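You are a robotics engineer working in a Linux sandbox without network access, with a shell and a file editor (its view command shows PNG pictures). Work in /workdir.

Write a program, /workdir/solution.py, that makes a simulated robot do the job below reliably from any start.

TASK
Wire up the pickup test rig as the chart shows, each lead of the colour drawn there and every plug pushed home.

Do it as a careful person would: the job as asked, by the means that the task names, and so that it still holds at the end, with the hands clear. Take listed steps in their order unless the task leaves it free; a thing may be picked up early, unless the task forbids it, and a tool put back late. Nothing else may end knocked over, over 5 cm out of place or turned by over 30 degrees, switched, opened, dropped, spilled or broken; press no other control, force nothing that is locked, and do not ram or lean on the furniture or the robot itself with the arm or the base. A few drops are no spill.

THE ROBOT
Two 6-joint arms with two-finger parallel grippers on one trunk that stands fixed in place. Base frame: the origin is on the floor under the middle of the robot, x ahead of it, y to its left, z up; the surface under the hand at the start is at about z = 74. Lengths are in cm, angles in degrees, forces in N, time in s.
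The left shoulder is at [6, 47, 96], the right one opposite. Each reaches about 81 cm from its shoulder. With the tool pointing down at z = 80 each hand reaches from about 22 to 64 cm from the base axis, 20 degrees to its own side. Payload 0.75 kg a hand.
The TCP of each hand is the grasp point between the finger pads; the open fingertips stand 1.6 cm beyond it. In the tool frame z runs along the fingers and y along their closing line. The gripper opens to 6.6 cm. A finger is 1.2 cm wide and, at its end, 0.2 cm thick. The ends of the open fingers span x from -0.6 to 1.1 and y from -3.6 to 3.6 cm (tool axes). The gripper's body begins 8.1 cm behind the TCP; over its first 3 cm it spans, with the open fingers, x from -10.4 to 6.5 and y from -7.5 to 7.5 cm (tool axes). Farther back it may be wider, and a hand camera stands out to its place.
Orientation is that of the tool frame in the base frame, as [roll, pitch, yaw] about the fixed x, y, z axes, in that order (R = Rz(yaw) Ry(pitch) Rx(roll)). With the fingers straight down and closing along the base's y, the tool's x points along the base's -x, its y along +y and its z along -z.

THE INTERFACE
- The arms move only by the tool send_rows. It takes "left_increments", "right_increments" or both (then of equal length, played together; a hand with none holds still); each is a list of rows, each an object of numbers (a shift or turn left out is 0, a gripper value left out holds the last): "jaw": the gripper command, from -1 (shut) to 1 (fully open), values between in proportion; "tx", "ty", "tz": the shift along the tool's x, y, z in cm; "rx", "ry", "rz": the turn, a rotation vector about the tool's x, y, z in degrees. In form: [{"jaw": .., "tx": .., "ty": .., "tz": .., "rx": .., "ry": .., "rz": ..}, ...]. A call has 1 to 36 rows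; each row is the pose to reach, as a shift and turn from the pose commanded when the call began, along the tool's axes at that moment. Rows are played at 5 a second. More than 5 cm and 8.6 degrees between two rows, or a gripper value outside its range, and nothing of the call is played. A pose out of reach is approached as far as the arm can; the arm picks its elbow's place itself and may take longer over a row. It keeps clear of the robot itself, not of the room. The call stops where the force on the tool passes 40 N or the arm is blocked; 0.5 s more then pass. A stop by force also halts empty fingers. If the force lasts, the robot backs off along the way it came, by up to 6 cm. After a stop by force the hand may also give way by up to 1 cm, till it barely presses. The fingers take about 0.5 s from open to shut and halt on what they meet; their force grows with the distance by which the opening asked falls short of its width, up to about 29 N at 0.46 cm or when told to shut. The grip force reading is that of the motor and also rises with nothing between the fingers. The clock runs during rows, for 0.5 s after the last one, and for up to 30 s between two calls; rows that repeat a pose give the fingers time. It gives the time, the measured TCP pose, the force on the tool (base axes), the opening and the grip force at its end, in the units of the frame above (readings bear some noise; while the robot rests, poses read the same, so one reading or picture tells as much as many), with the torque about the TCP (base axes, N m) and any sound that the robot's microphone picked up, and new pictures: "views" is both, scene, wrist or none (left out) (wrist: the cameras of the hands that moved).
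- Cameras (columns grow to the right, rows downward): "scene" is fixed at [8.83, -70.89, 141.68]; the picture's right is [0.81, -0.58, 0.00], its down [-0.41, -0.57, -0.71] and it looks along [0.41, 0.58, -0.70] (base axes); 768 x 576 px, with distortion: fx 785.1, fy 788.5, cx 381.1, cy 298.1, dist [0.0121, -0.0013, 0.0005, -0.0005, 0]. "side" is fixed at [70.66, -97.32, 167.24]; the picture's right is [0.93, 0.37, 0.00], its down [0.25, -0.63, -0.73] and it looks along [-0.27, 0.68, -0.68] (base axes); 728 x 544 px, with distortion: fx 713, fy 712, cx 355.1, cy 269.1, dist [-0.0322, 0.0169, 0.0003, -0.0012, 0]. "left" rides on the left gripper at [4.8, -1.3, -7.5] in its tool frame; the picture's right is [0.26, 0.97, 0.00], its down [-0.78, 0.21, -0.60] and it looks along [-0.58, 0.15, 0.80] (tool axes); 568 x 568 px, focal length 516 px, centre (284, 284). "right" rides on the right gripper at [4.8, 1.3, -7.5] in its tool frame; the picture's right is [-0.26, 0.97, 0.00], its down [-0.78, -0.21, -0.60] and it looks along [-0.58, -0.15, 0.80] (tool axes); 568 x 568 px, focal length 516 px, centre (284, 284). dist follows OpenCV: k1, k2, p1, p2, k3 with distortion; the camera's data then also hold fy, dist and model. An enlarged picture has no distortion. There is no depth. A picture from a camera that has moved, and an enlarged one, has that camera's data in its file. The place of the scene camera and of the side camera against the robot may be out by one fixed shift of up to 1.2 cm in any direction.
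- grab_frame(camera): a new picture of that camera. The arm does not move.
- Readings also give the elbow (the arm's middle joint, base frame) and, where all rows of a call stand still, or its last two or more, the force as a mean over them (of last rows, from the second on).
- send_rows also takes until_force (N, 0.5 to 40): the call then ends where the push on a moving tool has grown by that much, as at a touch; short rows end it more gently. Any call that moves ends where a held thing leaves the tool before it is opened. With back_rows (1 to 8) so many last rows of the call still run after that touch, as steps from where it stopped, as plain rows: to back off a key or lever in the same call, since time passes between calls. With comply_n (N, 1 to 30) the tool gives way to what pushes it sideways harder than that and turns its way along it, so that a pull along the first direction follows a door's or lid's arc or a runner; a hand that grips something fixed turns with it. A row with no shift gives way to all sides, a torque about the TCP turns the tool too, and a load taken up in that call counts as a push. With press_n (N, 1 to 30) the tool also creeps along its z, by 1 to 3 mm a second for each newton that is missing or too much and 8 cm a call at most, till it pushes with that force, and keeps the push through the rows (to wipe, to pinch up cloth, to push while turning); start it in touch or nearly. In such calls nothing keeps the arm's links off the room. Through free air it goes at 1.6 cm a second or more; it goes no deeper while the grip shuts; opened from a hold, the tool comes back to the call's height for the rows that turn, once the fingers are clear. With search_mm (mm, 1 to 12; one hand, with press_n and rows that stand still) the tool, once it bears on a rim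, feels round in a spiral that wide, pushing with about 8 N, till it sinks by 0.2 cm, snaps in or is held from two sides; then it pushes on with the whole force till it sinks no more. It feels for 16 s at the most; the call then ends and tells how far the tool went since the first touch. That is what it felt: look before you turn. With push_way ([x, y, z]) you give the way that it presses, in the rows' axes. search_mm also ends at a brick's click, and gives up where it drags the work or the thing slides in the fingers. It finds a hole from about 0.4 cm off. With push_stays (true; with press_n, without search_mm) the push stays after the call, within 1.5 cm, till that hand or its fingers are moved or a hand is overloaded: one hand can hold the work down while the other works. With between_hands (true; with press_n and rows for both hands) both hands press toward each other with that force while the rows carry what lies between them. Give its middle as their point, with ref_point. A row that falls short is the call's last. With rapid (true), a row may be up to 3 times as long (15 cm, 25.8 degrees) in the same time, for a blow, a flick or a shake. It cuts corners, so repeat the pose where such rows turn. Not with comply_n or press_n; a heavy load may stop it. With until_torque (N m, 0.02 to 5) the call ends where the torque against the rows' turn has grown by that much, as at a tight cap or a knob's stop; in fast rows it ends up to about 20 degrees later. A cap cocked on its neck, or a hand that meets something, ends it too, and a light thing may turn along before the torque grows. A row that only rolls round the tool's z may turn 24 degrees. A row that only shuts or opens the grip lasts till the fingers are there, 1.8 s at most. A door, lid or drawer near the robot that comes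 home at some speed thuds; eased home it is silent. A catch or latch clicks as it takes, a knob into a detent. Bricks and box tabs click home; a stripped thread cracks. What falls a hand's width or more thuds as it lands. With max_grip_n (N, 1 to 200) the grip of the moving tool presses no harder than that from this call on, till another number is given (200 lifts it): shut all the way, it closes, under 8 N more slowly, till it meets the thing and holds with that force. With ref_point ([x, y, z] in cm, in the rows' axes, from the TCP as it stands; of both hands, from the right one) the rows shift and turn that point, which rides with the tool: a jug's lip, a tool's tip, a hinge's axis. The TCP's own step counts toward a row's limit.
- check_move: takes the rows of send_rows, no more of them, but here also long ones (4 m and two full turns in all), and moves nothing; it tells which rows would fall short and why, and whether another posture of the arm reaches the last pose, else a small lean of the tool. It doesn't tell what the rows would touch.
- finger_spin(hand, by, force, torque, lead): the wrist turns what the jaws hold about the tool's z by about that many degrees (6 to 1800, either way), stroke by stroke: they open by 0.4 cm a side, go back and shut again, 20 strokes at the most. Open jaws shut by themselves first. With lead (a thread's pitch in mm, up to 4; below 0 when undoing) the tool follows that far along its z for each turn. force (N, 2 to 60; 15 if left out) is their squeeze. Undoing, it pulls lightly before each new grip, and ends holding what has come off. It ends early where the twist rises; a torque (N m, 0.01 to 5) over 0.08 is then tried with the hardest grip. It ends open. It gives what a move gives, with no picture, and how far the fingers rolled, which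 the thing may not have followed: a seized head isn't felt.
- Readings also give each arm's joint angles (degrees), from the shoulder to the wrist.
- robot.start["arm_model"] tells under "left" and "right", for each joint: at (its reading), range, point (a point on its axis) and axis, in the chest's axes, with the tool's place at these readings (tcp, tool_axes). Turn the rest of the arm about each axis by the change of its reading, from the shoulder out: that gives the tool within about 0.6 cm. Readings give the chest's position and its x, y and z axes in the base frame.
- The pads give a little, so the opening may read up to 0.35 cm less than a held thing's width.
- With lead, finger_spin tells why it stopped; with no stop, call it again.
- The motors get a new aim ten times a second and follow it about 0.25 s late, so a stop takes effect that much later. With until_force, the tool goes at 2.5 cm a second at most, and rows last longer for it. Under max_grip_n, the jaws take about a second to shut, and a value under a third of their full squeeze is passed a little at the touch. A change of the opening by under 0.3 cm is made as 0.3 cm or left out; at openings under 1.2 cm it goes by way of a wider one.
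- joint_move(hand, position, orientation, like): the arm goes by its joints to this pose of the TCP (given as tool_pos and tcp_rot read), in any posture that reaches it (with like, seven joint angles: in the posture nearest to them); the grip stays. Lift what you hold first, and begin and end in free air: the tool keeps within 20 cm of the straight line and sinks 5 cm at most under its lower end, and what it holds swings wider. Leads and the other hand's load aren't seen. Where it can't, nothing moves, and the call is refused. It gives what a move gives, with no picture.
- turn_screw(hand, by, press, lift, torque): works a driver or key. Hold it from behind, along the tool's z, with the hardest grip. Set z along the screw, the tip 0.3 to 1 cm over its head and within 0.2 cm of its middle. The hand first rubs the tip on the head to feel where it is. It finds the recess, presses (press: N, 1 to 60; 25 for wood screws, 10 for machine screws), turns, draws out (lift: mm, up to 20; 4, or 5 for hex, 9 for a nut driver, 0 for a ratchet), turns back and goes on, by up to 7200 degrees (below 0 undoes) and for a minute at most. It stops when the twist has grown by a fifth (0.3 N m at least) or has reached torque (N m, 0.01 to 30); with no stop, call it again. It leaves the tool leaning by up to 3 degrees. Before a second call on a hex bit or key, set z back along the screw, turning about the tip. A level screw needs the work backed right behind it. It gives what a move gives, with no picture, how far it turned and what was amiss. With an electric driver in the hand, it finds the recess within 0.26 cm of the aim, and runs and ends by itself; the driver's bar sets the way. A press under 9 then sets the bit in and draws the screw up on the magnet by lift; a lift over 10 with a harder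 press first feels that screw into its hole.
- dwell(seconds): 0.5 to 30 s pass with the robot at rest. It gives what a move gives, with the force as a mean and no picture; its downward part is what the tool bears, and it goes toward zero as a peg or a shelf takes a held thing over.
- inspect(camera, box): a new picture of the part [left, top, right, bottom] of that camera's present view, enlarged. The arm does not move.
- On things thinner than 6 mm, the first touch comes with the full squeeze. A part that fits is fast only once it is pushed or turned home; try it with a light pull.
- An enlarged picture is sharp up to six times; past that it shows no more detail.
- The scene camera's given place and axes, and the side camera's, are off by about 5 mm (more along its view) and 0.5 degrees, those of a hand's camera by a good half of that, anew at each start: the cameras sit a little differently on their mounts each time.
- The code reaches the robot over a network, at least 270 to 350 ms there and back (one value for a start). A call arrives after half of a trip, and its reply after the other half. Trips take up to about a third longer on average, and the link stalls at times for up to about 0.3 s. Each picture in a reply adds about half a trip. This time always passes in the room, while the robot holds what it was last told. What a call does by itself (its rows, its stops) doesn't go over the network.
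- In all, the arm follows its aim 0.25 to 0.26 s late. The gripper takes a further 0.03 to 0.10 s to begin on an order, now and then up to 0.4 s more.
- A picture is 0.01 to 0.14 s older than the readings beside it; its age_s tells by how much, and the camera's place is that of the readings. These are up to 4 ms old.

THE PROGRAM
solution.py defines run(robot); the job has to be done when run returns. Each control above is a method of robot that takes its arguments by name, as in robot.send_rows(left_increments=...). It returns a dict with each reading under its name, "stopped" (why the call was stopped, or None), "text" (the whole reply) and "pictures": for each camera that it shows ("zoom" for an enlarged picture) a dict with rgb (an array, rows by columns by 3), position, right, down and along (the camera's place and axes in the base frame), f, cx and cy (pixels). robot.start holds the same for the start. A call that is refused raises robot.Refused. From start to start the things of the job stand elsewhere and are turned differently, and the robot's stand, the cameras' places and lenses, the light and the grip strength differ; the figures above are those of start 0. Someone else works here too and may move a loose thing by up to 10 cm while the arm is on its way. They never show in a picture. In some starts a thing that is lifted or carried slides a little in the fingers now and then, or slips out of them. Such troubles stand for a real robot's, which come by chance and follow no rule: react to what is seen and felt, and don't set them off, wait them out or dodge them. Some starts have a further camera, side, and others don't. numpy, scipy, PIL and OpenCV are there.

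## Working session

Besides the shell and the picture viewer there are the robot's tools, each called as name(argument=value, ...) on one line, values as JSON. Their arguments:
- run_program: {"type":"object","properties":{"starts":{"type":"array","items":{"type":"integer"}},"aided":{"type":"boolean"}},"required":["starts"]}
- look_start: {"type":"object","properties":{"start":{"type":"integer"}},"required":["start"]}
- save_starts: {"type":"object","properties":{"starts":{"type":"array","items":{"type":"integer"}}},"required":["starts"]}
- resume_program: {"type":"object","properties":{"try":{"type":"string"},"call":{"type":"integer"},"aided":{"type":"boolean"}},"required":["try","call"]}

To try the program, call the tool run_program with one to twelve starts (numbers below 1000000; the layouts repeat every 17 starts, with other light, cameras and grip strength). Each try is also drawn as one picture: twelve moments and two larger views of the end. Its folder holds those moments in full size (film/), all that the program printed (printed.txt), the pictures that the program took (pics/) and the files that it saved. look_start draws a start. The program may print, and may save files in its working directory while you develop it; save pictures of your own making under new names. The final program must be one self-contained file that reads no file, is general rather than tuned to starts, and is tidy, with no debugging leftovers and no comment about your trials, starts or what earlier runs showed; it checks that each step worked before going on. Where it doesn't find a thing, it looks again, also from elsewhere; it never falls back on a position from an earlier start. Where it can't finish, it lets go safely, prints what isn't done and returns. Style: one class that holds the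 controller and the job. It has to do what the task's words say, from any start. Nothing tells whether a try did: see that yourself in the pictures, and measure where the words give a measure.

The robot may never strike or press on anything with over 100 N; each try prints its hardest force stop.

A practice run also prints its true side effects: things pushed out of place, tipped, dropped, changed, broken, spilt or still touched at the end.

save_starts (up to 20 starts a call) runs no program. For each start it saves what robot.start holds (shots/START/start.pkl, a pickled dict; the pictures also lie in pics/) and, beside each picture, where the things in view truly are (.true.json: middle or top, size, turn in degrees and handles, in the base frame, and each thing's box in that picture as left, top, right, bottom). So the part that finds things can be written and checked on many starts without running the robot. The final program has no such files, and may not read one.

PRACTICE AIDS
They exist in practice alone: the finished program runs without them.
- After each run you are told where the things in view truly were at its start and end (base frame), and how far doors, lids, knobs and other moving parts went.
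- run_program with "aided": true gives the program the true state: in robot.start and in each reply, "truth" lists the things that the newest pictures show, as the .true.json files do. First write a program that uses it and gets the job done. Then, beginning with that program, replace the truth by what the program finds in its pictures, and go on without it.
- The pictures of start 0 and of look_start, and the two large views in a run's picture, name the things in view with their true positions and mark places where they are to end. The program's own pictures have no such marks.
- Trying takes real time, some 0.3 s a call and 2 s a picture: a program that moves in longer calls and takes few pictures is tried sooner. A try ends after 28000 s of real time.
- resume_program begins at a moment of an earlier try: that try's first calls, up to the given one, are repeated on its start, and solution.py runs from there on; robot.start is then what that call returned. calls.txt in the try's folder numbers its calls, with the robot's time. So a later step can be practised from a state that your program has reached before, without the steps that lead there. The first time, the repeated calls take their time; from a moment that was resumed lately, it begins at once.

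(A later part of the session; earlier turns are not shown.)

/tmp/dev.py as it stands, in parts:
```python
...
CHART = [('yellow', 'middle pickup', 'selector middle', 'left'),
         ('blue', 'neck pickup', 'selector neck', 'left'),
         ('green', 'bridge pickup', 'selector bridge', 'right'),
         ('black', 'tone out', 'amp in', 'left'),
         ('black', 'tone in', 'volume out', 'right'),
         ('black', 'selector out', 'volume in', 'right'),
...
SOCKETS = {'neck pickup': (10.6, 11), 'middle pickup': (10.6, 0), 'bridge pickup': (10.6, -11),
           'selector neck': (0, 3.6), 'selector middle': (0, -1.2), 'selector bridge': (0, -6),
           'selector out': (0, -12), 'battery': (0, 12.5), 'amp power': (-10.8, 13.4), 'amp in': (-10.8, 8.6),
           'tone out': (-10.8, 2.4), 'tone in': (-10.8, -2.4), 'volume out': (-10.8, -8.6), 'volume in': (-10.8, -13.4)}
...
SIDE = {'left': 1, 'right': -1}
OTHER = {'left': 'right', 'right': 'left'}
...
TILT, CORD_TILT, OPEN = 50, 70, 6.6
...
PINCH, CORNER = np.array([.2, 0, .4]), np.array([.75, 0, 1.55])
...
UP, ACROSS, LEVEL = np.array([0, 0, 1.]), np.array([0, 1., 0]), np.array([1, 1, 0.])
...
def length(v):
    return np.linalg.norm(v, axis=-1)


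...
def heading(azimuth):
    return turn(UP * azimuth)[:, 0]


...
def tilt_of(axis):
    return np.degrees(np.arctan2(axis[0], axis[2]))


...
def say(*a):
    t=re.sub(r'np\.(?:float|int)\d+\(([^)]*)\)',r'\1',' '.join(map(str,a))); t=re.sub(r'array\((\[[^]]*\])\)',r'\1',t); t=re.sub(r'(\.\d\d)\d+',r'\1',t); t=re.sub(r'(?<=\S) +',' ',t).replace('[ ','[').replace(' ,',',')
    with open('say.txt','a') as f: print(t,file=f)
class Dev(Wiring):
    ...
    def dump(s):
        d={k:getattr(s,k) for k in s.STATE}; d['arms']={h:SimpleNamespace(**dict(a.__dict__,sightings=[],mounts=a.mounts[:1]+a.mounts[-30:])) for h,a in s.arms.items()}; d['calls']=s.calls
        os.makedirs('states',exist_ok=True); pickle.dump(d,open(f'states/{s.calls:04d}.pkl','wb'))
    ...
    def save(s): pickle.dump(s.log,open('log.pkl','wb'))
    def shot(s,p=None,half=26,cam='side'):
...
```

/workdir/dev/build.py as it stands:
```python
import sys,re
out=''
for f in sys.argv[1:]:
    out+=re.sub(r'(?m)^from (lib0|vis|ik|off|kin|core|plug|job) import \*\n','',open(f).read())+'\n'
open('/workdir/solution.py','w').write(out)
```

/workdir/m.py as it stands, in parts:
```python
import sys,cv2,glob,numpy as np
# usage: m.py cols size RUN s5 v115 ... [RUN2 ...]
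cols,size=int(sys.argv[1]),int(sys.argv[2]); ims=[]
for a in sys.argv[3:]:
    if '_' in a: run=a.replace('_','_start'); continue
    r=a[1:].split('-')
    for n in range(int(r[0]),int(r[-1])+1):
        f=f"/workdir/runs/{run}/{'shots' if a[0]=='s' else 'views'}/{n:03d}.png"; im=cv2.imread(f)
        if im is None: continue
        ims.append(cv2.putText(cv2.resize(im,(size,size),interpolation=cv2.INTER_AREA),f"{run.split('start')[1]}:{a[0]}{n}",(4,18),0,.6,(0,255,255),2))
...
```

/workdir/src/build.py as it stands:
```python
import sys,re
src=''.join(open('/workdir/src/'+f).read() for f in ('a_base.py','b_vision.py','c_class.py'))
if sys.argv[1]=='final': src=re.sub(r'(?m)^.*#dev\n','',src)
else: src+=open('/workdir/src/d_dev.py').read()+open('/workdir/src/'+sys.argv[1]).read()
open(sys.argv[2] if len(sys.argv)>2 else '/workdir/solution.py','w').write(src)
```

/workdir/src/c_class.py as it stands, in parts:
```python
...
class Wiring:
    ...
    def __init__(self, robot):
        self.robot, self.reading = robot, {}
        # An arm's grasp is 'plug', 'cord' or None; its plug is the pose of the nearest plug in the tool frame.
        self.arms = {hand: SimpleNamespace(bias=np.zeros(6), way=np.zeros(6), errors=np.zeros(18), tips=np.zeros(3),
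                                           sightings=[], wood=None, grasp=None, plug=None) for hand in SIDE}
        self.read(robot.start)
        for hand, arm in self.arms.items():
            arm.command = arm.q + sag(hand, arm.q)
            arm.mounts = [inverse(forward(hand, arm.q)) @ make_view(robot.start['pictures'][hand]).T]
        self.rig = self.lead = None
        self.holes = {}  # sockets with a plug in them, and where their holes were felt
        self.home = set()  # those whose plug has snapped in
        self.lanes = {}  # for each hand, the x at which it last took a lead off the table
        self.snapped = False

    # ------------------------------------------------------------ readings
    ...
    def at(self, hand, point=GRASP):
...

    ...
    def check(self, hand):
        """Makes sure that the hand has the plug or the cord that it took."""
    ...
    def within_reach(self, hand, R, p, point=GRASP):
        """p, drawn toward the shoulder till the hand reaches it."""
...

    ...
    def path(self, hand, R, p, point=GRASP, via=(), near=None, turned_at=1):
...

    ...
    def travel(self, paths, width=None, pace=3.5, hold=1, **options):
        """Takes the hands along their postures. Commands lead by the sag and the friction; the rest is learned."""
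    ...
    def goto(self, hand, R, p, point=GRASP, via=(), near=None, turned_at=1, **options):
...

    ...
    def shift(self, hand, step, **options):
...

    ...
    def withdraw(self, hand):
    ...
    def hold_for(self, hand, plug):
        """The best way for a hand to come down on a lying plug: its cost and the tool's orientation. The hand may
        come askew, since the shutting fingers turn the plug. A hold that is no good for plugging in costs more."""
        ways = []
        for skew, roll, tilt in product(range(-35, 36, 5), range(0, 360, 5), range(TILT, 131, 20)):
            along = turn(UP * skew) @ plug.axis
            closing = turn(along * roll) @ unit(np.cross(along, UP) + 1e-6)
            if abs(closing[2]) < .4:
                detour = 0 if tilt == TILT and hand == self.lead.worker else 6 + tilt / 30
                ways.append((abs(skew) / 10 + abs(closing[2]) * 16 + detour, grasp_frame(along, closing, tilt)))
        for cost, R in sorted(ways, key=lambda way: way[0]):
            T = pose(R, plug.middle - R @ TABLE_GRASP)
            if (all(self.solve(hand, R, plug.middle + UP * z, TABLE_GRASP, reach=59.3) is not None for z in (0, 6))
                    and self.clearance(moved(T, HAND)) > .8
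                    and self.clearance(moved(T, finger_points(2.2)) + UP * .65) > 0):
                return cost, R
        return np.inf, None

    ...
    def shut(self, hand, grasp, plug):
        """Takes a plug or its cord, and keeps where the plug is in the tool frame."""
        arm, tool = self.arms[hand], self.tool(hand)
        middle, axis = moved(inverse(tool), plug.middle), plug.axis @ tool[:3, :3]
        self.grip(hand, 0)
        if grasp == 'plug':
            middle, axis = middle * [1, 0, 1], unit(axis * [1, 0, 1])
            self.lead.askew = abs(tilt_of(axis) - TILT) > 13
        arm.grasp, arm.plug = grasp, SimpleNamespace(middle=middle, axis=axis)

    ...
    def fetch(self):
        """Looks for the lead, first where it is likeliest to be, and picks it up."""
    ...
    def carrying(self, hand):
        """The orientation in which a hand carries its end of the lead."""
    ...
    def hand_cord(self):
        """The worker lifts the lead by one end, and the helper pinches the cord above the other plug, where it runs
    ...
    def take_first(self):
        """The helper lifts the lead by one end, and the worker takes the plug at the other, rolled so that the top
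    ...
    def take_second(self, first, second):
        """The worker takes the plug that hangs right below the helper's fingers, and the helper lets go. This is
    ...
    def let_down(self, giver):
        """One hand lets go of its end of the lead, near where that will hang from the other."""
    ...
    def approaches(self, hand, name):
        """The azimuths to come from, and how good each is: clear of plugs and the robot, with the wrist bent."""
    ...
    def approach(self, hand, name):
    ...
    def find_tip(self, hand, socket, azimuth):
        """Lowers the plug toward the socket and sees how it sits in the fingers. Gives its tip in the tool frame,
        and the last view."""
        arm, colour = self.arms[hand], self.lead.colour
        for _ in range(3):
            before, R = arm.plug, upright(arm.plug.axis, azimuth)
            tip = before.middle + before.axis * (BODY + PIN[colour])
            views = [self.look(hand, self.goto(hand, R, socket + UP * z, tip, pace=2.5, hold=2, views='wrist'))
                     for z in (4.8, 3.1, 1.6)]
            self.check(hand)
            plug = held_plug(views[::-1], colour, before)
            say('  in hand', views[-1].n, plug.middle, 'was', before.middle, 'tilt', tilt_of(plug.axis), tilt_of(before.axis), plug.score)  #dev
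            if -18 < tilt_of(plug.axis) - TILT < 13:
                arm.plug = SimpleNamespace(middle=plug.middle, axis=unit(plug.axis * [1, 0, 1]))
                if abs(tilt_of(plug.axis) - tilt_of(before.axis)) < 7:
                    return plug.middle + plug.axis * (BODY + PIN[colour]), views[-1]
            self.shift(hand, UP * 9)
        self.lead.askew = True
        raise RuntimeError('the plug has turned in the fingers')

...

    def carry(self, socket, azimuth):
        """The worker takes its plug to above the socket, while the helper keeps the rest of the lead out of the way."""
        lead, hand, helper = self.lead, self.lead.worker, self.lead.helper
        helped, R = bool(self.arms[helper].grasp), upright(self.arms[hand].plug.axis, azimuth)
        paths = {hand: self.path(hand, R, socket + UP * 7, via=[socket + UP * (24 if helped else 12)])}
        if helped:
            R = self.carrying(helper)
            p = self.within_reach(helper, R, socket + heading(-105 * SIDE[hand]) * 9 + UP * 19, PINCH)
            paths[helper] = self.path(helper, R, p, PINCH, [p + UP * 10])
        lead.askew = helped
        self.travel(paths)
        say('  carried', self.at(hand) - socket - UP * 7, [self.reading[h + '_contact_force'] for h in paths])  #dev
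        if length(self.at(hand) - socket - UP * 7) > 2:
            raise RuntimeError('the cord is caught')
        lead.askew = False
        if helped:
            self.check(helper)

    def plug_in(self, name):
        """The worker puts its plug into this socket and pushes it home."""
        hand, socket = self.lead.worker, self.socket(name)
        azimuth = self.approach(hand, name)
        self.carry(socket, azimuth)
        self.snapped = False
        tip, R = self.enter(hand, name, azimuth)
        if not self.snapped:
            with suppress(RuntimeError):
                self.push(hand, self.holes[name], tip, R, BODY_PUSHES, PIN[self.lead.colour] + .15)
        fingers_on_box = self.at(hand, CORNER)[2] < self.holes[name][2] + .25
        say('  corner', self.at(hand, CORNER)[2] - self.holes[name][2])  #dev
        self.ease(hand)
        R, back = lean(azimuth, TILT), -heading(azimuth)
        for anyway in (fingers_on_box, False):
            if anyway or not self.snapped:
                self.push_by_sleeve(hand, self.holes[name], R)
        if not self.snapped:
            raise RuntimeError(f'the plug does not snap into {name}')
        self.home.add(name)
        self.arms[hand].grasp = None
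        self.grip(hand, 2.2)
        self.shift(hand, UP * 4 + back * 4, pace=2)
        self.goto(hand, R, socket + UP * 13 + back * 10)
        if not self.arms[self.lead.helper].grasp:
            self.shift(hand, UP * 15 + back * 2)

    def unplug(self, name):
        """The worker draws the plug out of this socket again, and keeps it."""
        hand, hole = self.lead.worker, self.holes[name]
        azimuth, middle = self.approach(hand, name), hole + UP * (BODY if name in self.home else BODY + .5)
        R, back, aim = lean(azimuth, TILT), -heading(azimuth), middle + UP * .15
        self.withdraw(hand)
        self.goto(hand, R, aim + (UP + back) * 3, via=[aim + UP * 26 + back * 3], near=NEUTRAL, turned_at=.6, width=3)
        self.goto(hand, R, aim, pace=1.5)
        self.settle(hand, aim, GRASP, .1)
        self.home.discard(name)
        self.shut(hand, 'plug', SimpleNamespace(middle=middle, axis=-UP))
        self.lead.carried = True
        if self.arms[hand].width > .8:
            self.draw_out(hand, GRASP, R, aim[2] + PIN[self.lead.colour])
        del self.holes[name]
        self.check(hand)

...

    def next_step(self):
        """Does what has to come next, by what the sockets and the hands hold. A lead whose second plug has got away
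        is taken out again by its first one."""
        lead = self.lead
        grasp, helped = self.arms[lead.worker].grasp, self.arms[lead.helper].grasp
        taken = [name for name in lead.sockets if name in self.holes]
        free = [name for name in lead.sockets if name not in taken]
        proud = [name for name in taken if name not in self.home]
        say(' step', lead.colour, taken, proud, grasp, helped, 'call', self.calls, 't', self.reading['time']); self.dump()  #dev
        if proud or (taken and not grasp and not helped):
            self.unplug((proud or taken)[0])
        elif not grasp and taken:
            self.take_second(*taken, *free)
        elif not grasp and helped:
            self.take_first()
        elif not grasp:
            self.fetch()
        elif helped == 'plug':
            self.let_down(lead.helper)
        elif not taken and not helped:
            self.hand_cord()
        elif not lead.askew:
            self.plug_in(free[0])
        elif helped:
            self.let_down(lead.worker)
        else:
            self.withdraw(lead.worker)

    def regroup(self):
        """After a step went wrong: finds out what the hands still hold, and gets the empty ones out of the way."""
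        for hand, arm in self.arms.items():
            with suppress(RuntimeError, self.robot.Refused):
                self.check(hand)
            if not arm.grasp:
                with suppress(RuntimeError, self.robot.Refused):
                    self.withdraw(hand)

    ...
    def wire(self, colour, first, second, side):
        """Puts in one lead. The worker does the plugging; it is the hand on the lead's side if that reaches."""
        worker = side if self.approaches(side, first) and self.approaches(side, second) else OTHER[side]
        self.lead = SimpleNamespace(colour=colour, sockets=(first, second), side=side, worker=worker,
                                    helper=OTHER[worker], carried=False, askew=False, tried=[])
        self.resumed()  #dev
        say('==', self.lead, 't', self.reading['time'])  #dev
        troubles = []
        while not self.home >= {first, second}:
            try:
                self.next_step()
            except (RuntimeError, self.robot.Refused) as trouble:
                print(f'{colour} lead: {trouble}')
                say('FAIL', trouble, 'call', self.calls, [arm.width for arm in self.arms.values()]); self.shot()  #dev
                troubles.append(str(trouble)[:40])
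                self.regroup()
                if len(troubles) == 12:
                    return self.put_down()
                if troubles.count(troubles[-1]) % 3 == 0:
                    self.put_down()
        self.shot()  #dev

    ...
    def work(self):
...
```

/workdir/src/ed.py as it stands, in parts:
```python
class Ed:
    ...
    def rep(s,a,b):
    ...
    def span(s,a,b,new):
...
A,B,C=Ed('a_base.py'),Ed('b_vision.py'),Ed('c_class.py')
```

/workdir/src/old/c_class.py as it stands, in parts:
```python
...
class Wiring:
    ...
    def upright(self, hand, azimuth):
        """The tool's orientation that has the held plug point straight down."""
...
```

View /workdir/view/a.png

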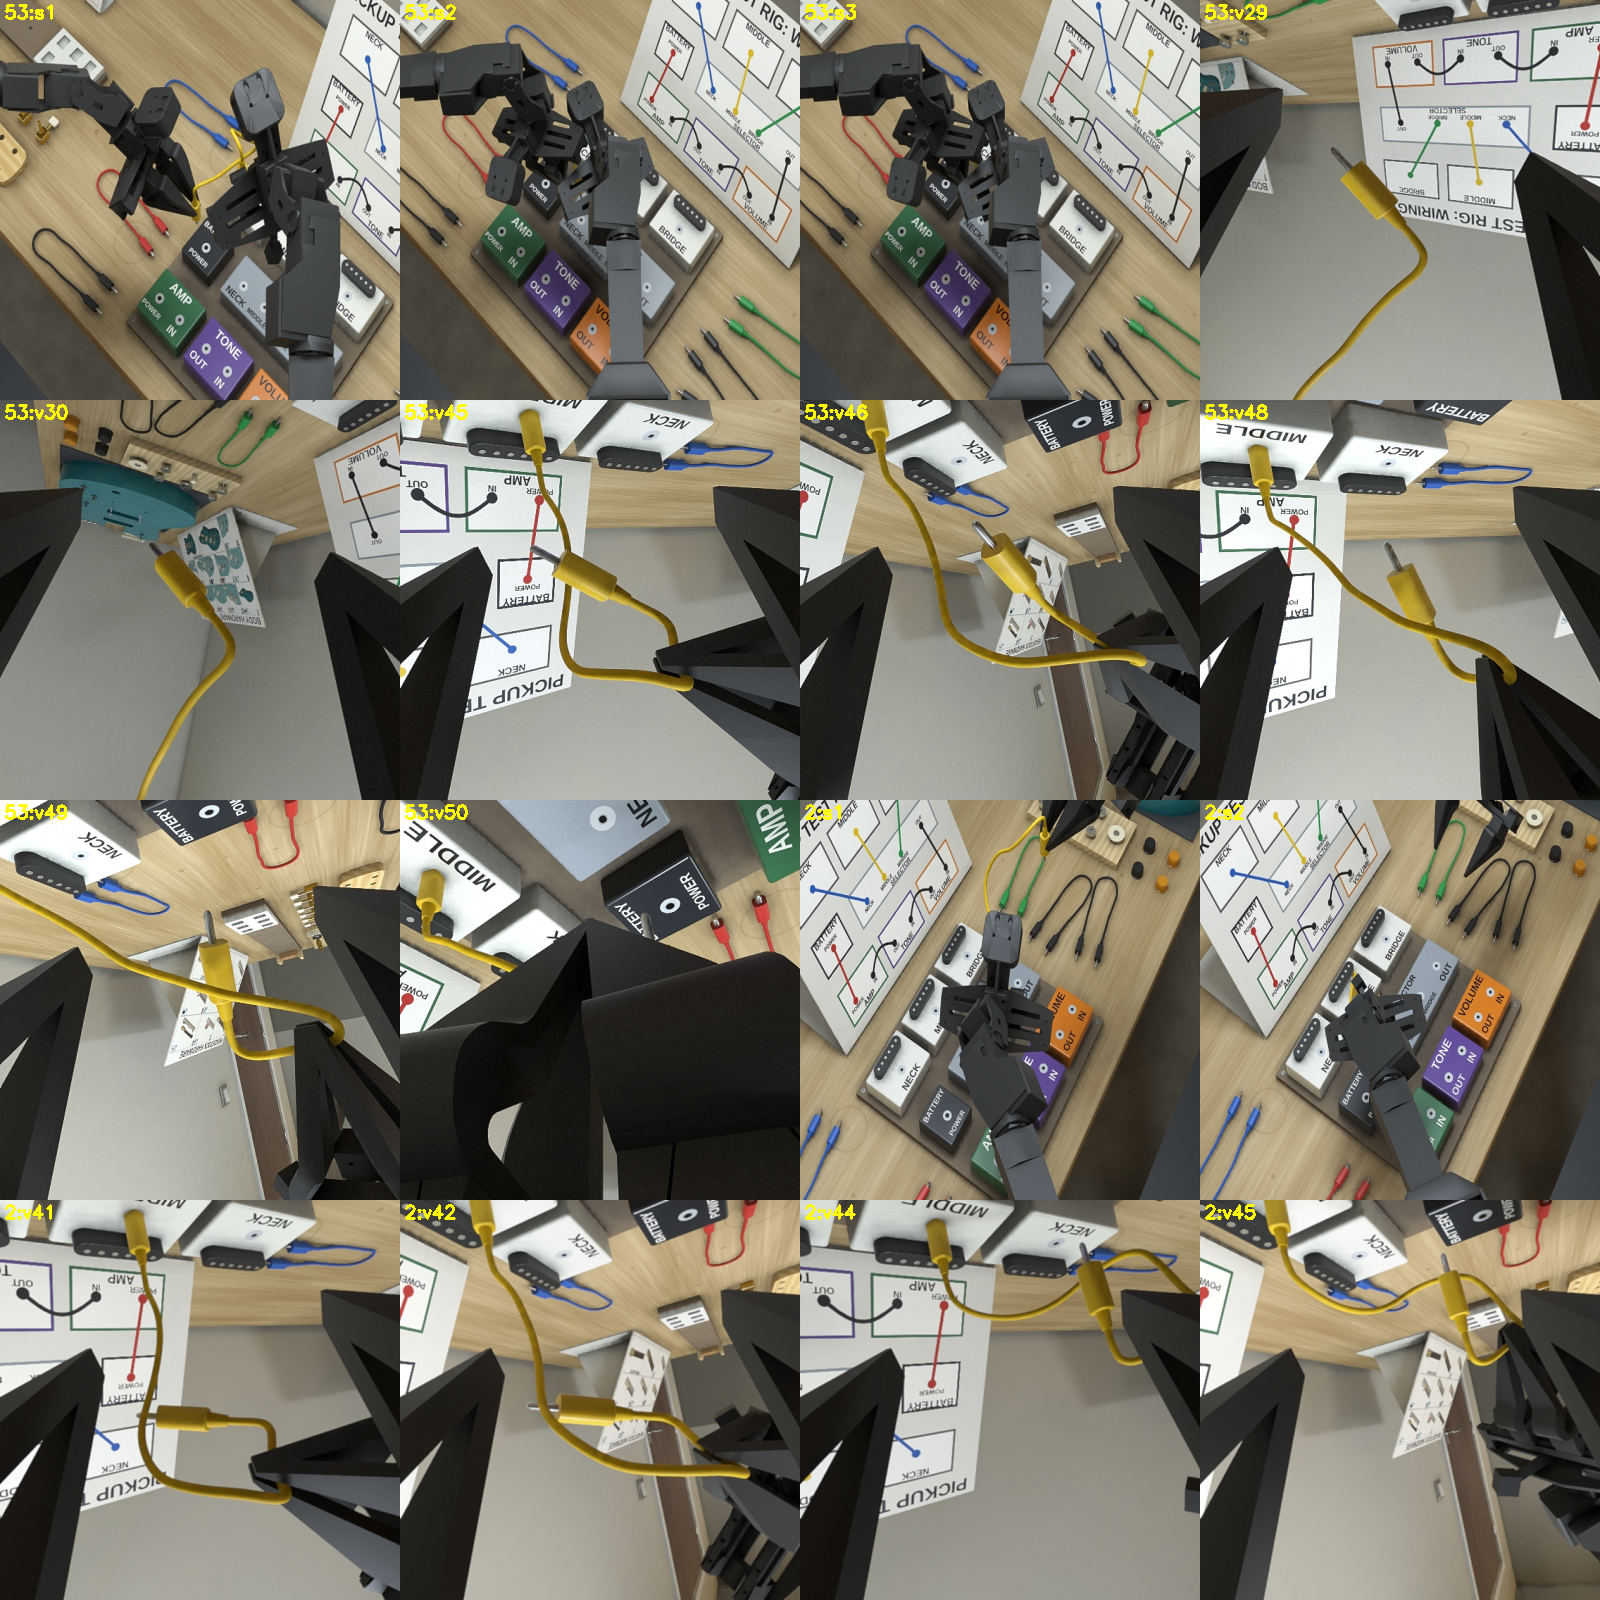

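```bash
cd /workdir; for s in 1 14; do grep -v "learn\|TEXT\|press\|pick view\|table views\|approach\|carried" runs/039_start$s/say.txt | cut -c1-170 | tail -n +9 | head -48; echo; done
```

```text
  option -9.9 [52.54 23.61 74.6 ] left
  closed 1.09 opening 3.4 at [-0.02 0.06 -0.32] tilt 90.22
 step blue [] [] plug None call 36 t 116.0
  hanging [22, 23] [([0.81, -2.12, -1.02], [-0.04, -0.07, -1. ], 0.76)]
  pinch [38.99 2.27 105.4 ] kink 0.0 azimuth 70 [-0.12 0.89 6.42]
 step blue [] [] plug cord call 44 t 142.3
  shot 1
 step blue [] [] None cord call 50 t 153.5
  hanging [26, 27] [([-2.61, 2.77, 2.8 ], [0.72, -0.04, -0.7 ], 0.62)]
  hanging [28, 29] [([-0.02, -0.07, 0.19], [0.69, -0.03, -0.72], 0.58)]
  take -30 1.1 30
 step blue [] [] plug cord call 68 t 198.6
  in hand 34 [0.21 -0.07 1.19] was [0.26 -0. 1.22] tilt 38.02 49.77 0.58
  in hand 37 [0.1 -0.1 1.05] was [0.21 -0.07 1.19] tilt 39.65 38.02 0.60
  ref 38 stroke err [0.37 0.01 0. ] hole [-0.2 0.04 0. ] seen [-0.25 -0. 0. ]
  try [0. 0.] got [0.06 -0.04 -0.24]
   shift 3 39
   shift 4 40
   shift 4 41
   shift 6 42
   shift 9 43
  SHALLOW
  in hand 46 [-0.08 -0.07 0.83] was [0.1 -0.1 1.05] tilt 53.02 39.65 0.56
  in hand 49 [0.01 -0.1 0.9 ] was [-0.08 -0.07 0.83] tilt 51.30 53.02 0.56
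  ref 50 stroke err [0.12 0.04 -0.06] hole [-0.17 0.02 -0.06] seen [-0.29 0.02 0. ]
  try [0. 0.] got [-0.07 -0.01 -0.21]
   shift 2 51
   shift 2 52
   shift 3 53
   shift 6 54
   shift 7 55
  SHALLOW
  in hand 58 [-0.22 -0.08 0.72] was [0.01 -0.1 0.9 ] tilt 66.13 51.30 0.46
  in hand 61 [-0.07 -0.09 0.83] was [0.01 -0.1 0.9 ] tilt 53.87 51.30 0.52
  ref 62 stroke err [0.12 -0.05 -0.21] hole [0.14 0. -0.21] seen [-0.34 0.04 0. ]
  try [0. 0.] got [-0.02 -0. -0.19]
  try [0.04 0. ] got [0.02 0. -0.21]
   shift 0 63
   shift 1 64
   shift 1 65
   shift 2 66
   shift 8 67
  SHALLOW
FAIL the plug does not go into neck pickup call 152 [1.09, 0.15]
  shot 2
 step blue [] [] plug cord call 154 t 379.0
  shot 3
 step blue [] [] None cord call 159 t 389.6

  option -5.2 [36.85 -24.61 74.6 ] right
  closed 1.09 opening 3.4 at [0.12 0.76 0.28] tilt 137.02
 step black [] [] plug None call 36 t 120.6
  hanging [22, 23] [([-4.7, 6.1, -0.9], [-0.06, -0.09, -0.99], 0.81), ([-5.45, 6.6, -0.12], [-0.74, 0.67, -0.04], 0.52), ([-4.23, 5.78, -1.69], [0.42, -0.38, -0.83], 0.47
  pinch [33.27 3.15 105.51] kink 0.0 azimuth -70 [0.78 0.54 6.41]
 step black [] [] plug cord call 44 t 149.1
  shot 1
 step black [] [] None cord call 50 t 160.6
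  hanging [26, 27] [([-4.38, -1.38, 0.99], [0.32, 0.27, -0.91], 0.72), ([-5.55, -2.43, 1.17], [-0.62, -0.58, -0.52], 0.58)]
  hanging [28, 29] [([-0.12, 0.03, 0.3 ], [0.33, 0.27, -0.9 ], 0.72), ([-0.81, -0.52, 0.89], [-0.62, -0.55, -0.56], 0.49), ([-1.7, -1.19, 0.61], [-0.63, -0.48, -0.6 ], 0.
  take -30 1.23 30
  take 20 1.12 31
 step black [] [] plug cord call 72 t 217.8
  in hand 35 [-0.19 -0.04 0.92] was [0.08 0. 1.15] tilt 47.93 49.30 0.53
  ref 36 stroke err [0.34 -0.19 0.06] hole [0.09 -0.01 0.06] seen [0.16 -0.06 0. ]
  try [0. 0.] got [0.02 0.04 -0.06]
  try [-0.04 -0. ] got [-0.15 -0.1 -0.09]
  try [0.04 0. ] got [-0.05 -0.04 -0.13]
  try [0.12 0. ] got [0.03 0.04 -0.14]
  try [0.16 -0. ] got [0.11 -0.07 -0.18]
  try [-0.16 0.04] got [-0.23 0.13 -0.19]
  NO ENTRY
  in hand 39 [-0.25 0.07 0.85] was [-0.19 -0.04 0.92] tilt 68.15 47.93 0.46
  in hand 42 [-0.25 0.07 0.84] was [-0.19 -0.04 0.92] tilt 74.84 47.93 0.44
  in hand 45 [-0.06 -0.11 1.04] was [-0.19 -0.04 0.92] tilt 48.18 47.93 0.47
  ref 46 stroke err [0.16 0.03 -0.04] hole [0.87 0.04 -0.36] seen [0.13 -0.03 0. ]
  try [0. 0.] got [-0.03 -0.06 -0.18]
  try [0.04 -0. ] got [-0.01 -0.05 -0.21]
   shift 0 47
   shift 1 48
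   shift 1 49
   shift 0 50
   shift 1 51
  SHALLOW
  in hand 54 [-0.13 -0.2 0.96] was [-0.06 -0.11 1.04] tilt 47.40 48.18 0.45
  ref 55 stroke err [0.06 -0.13 -0.17] hole [1.62 0.1 -0.7 ] seen [0.18 -0.05 0. ]
  try [0. 0.] got [-0.19 -0.03 -0.33]
   shift 12 56
  SHALLOW
FAIL the plug does not go into tone in call 142 [0.17, 1.09]
  shot 2
 step black [] [] plug cord call 144 t 391.7
  shot 3
 step black [] [] None cord call 149 t 402.0
  hanging [59, 60] [([-0.84, -0.65, 0.48], [0.24, 0.31, -0.92], 0.66)]
  hanging [61, 62] [([0.18, 0.17, 0.31], [0.1, 0.24, -0.96], 0.76), ([-1.1, -0.79, 0.39], [0.45, 0.49, -0.75], 0.5)]
  take -30 1.2 63
  take 20 1.09 64
```

```bash
cd /workdir; python3 m.py 4 400 039_1 v28 v30 v34 v38 v43 v50 v62 s2 039_14 v29 v31 v35 v36 v39 v46 v55 s2
```

```text
(no output)
```

View /workdir/view/a.png

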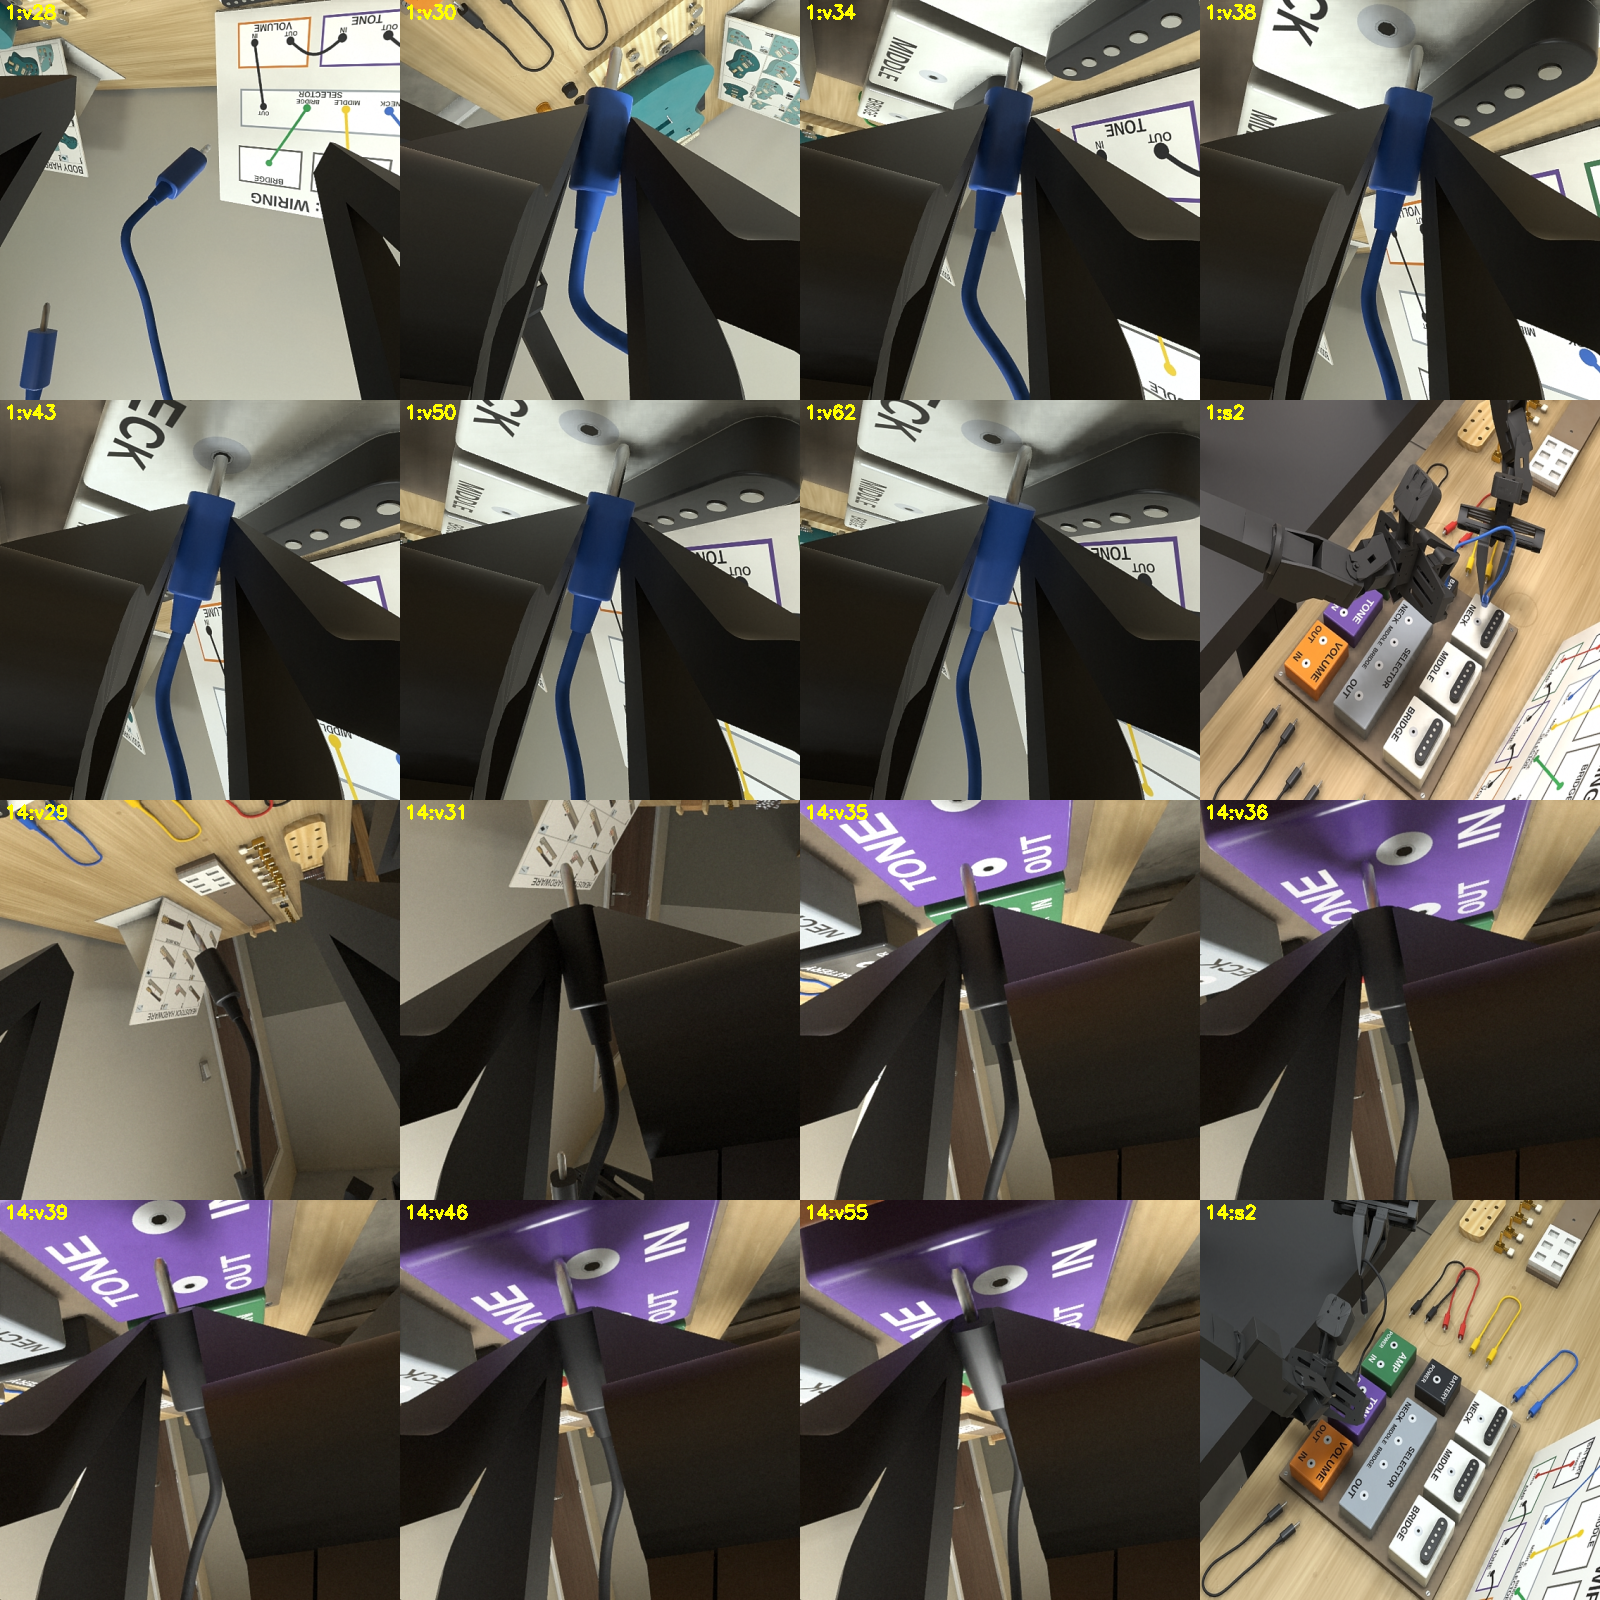

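```bash
cd /workdir/src; cp c_class.py old/c_class_v39.py; python3 - <<'E'
from ed import *
C.rep("""        # An arm's grasp is 'plug', 'cord' or None; its plug is the pose of the nearest plug in the tool frame.
        self.arms = {hand: SimpleNamespace(bias=np.zeros(6), way=np.zeros(6), errors=np.zeros(18), tips=np.zeros(3),
                                           sightings=[], wood=None, grasp=None, plug=None) for hand in SIDE}
""","""        # An arm's grasp is 'plug', 'cord' or None; its plug is the pose of the nearest plug in the tool frame.
        # Askew marks a hold that is no good for plugging in.
        self.arms = {hand: SimpleNamespace(bias=np.zeros(6), way=np.zeros(6), errors=np.zeros(18), tips=np.zeros(3),
                                           sightings=[], wood=None, grasp=None, plug=None, askew=False)
                     for hand in SIDE}
""")
C.rep("self.lead.askew = abs(tilt_of(axis) - TILT) > 13","arm.askew = abs(tilt_of(axis) - TILT) > 13")
C.rep("""        self.lead.askew = True
        raise RuntimeError('the plug has turned""","""        arm.askew = True
        raise RuntimeError('the plug has turned""")
C.rep("""        self.lead.askew = True
        raise RuntimeError(f'the plug does not go""","""        self.arms[hand].askew = True
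        raise RuntimeError(f'the plug does not go""")
C.rep("detour = 0 if tilt == TILT and hand == self.lead.worker else 6 + tilt / 30","detour = 4 * (hand == self.lead.helper) + (6 + tilt / 30) * (tilt != TILT)")
C.span("    def carry(self, socket, azimuth):","        self.snapped = False\n        tip, R",'''    def carry(self, hand, socket, azimuth):
        """A hand takes its plug to above the socket, while the other keeps its end of the lead out of the way."""
        arm, other = self.arms[hand], OTHER[hand]
        helped, R = bool(self.arms[other].grasp), upright(arm.plug.axis, azimuth)
        paths = {hand: self.path(hand, R, socket + UP * 7, via=[socket + UP * (24 if helped else 12)])}
        if helped:
            R = self.carrying(other)
            p = self.within_reach(other, R, socket + heading(-105 * SIDE[hand]) * 9 + UP * 19, PINCH)
            paths[other] = self.path(other, R, p, PINCH, [p + UP * 10])
        arm.askew = helped
        self.travel(paths)
        say('  carried', self.at(hand) - socket - UP * 7, [self.reading[h + '_contact_force'] for h in paths])  #dev
        if length(self.at(hand) - socket - UP * 7) > 2:
            raise RuntimeError('the cord is caught')
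        arm.askew = False
        if helped:
            self.check(other)

    def plug_in(self, hand, name):
        """A hand puts its plug into this socket and pushes it home."""
        socket, azimuth = self.socket(name), self.approach(hand, name)
        self.carry(hand, socket, azimuth)
''')
C.rep("        if not self.arms[self.lead.helper].grasp:\n            self.shift(hand, UP * 15","        if self.arms[OTHER[hand]].grasp != 'cord':\n            self.shift(hand, UP * 15")
C.rep("""        self.withdraw(hand)
        self.goto(hand, R, aim + (UP + back) * 3""","""        self.withdraw(hand)
        if all(socket in self.holes for socket in self.lead.sockets):
            self.withdraw(OTHER[hand])
        self.goto(hand, R, aim + (UP + back) * 3""")
C.span("    def next_step(self):","    def regroup(self):",'''    def next_step(self):
        """Does what has to come next, by what the sockets and the hands hold. A helper that holds a plug well puts
        it in itself. A lead whose second plug has got away is taken out again by its first one."""
        lead = self.lead
        worker, helper = self.arms[lead.worker], self.arms[lead.helper]
        taken = [name for name in lead.sockets if name in self.holes]
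        free = [name for name in lead.sockets if name not in taken]
        proud = [name for name in taken if name not in self.home]
        say(' step', lead.colour, taken, proud, worker.grasp, helper.grasp, 'call', self.calls, 't', self.reading['time']); self.dump()  #dev
        if proud or (taken and not worker.grasp and not helper.grasp):
            self.unplug((proud or taken)[0])
        elif taken and helper.grasp == 'cord':
            self.take_second(*taken, *free)
        elif taken:
            hand = lead.worker if worker.grasp else lead.helper
            if self.arms[hand].askew:
                self.withdraw(hand)
            else:
                self.plug_in(hand, *free)
        elif not worker.grasp and not helper.grasp:
            self.fetch()
        elif not worker.grasp:
            self.take_first()
        elif not helper.grasp:
            self.hand_cord()
        elif helper.grasp == 'plug' and (helper.askew or not self.approaches(lead.helper, free[1])):
            self.let_down(lead.helper)
        elif worker.askew:
            self.let_down(lead.worker)
        else:
            self.plug_in(lead.worker, free[0])

''')
C.rep("carried=False, askew=False, tried=[])","carried=False, tried=[])")
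E
grep -n "askew" c_class.py; cat ed.py
```

```text
12:                                           sightings=[], wood=None, grasp=None, plug=None, askew=False)
363:        come askew, since the shutting fingers turn the plug. A hold that is no good for plugging in costs more."""
396:            arm.askew = abs(tilt_of(axis) - TILT) > 13
631:        arm.askew = True
769:        self.arms[hand].askew = True
781:        arm.askew = helped
786:        arm.askew = False
852:            if self.arms[hand].askew:
862:        elif helper.grasp == 'plug' and (helper.askew or not self.approaches(lead.helper, free[1])):
864:        elif worker.askew:
class Ed:
    def __init__(s,f): s.f='/workdir/src/'+f; s.s=open(s.f).read()
    def rep(s,a,b):
        assert s.s.count(a)==1,(s.s.count(a),a)
        s.s=s.s.replace(a,b); open(s.f,'w').write(s.s)
    def span(s,a,b,new):
        i=s.s.index(a); j=s.s.index(b,i); s.s=s.s[:i]+new+s.s[j:]; open(s.f,'w').write(s.s)
A,B,C=Ed('a_base.py'),Ed('b_vision.py'),Ed('c_class.py')
```

```bash
cd /workdir/src; python3 - <<'E'
from ed import *
C.rep("        elif taken and helper.grasp == 'cord':","        elif taken and not worker.grasp and helper.grasp == 'cord':")
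E
cat > x_yel.py <<'E'
FULL=list(CHART)
class X(Dev):
    def check_rig(s): s.home=set(SOCKETS)
    def plug_in(s,hand,name):
        s.shot(); Dev.plug_in(s,hand,name)
    def wire(s,colour,first,second,side):
        s.force=s.both and Dev.approaches(s,OTHER[side],first) and Dev.approaches(s,OTHER[side],second)
        s.side=side; s.choosing=True
        Dev.wire(s,colour,first,second,side)
    def resumed(s): s.choosing=False
    def approaches(s,hand,name):
        if s.choosing and s.force and hand==s.side: return {}
        return Dev.approaches(s,hand,name)
def run(robot):
    s=X(robot); n=int(re.search(r'start(\d+)',os.getcwd()).group(1)); s.both=n%17!=2
    CHART[:]=FULL[:1] if n%17==2 else [FULL[k] for k in (0,3,4)]
    try: s.work(); say('home',len(s.home),s.reading['time'])
    finally: s.save()
E
python3 build.py x_yel.py
```

```text
(no output)
```

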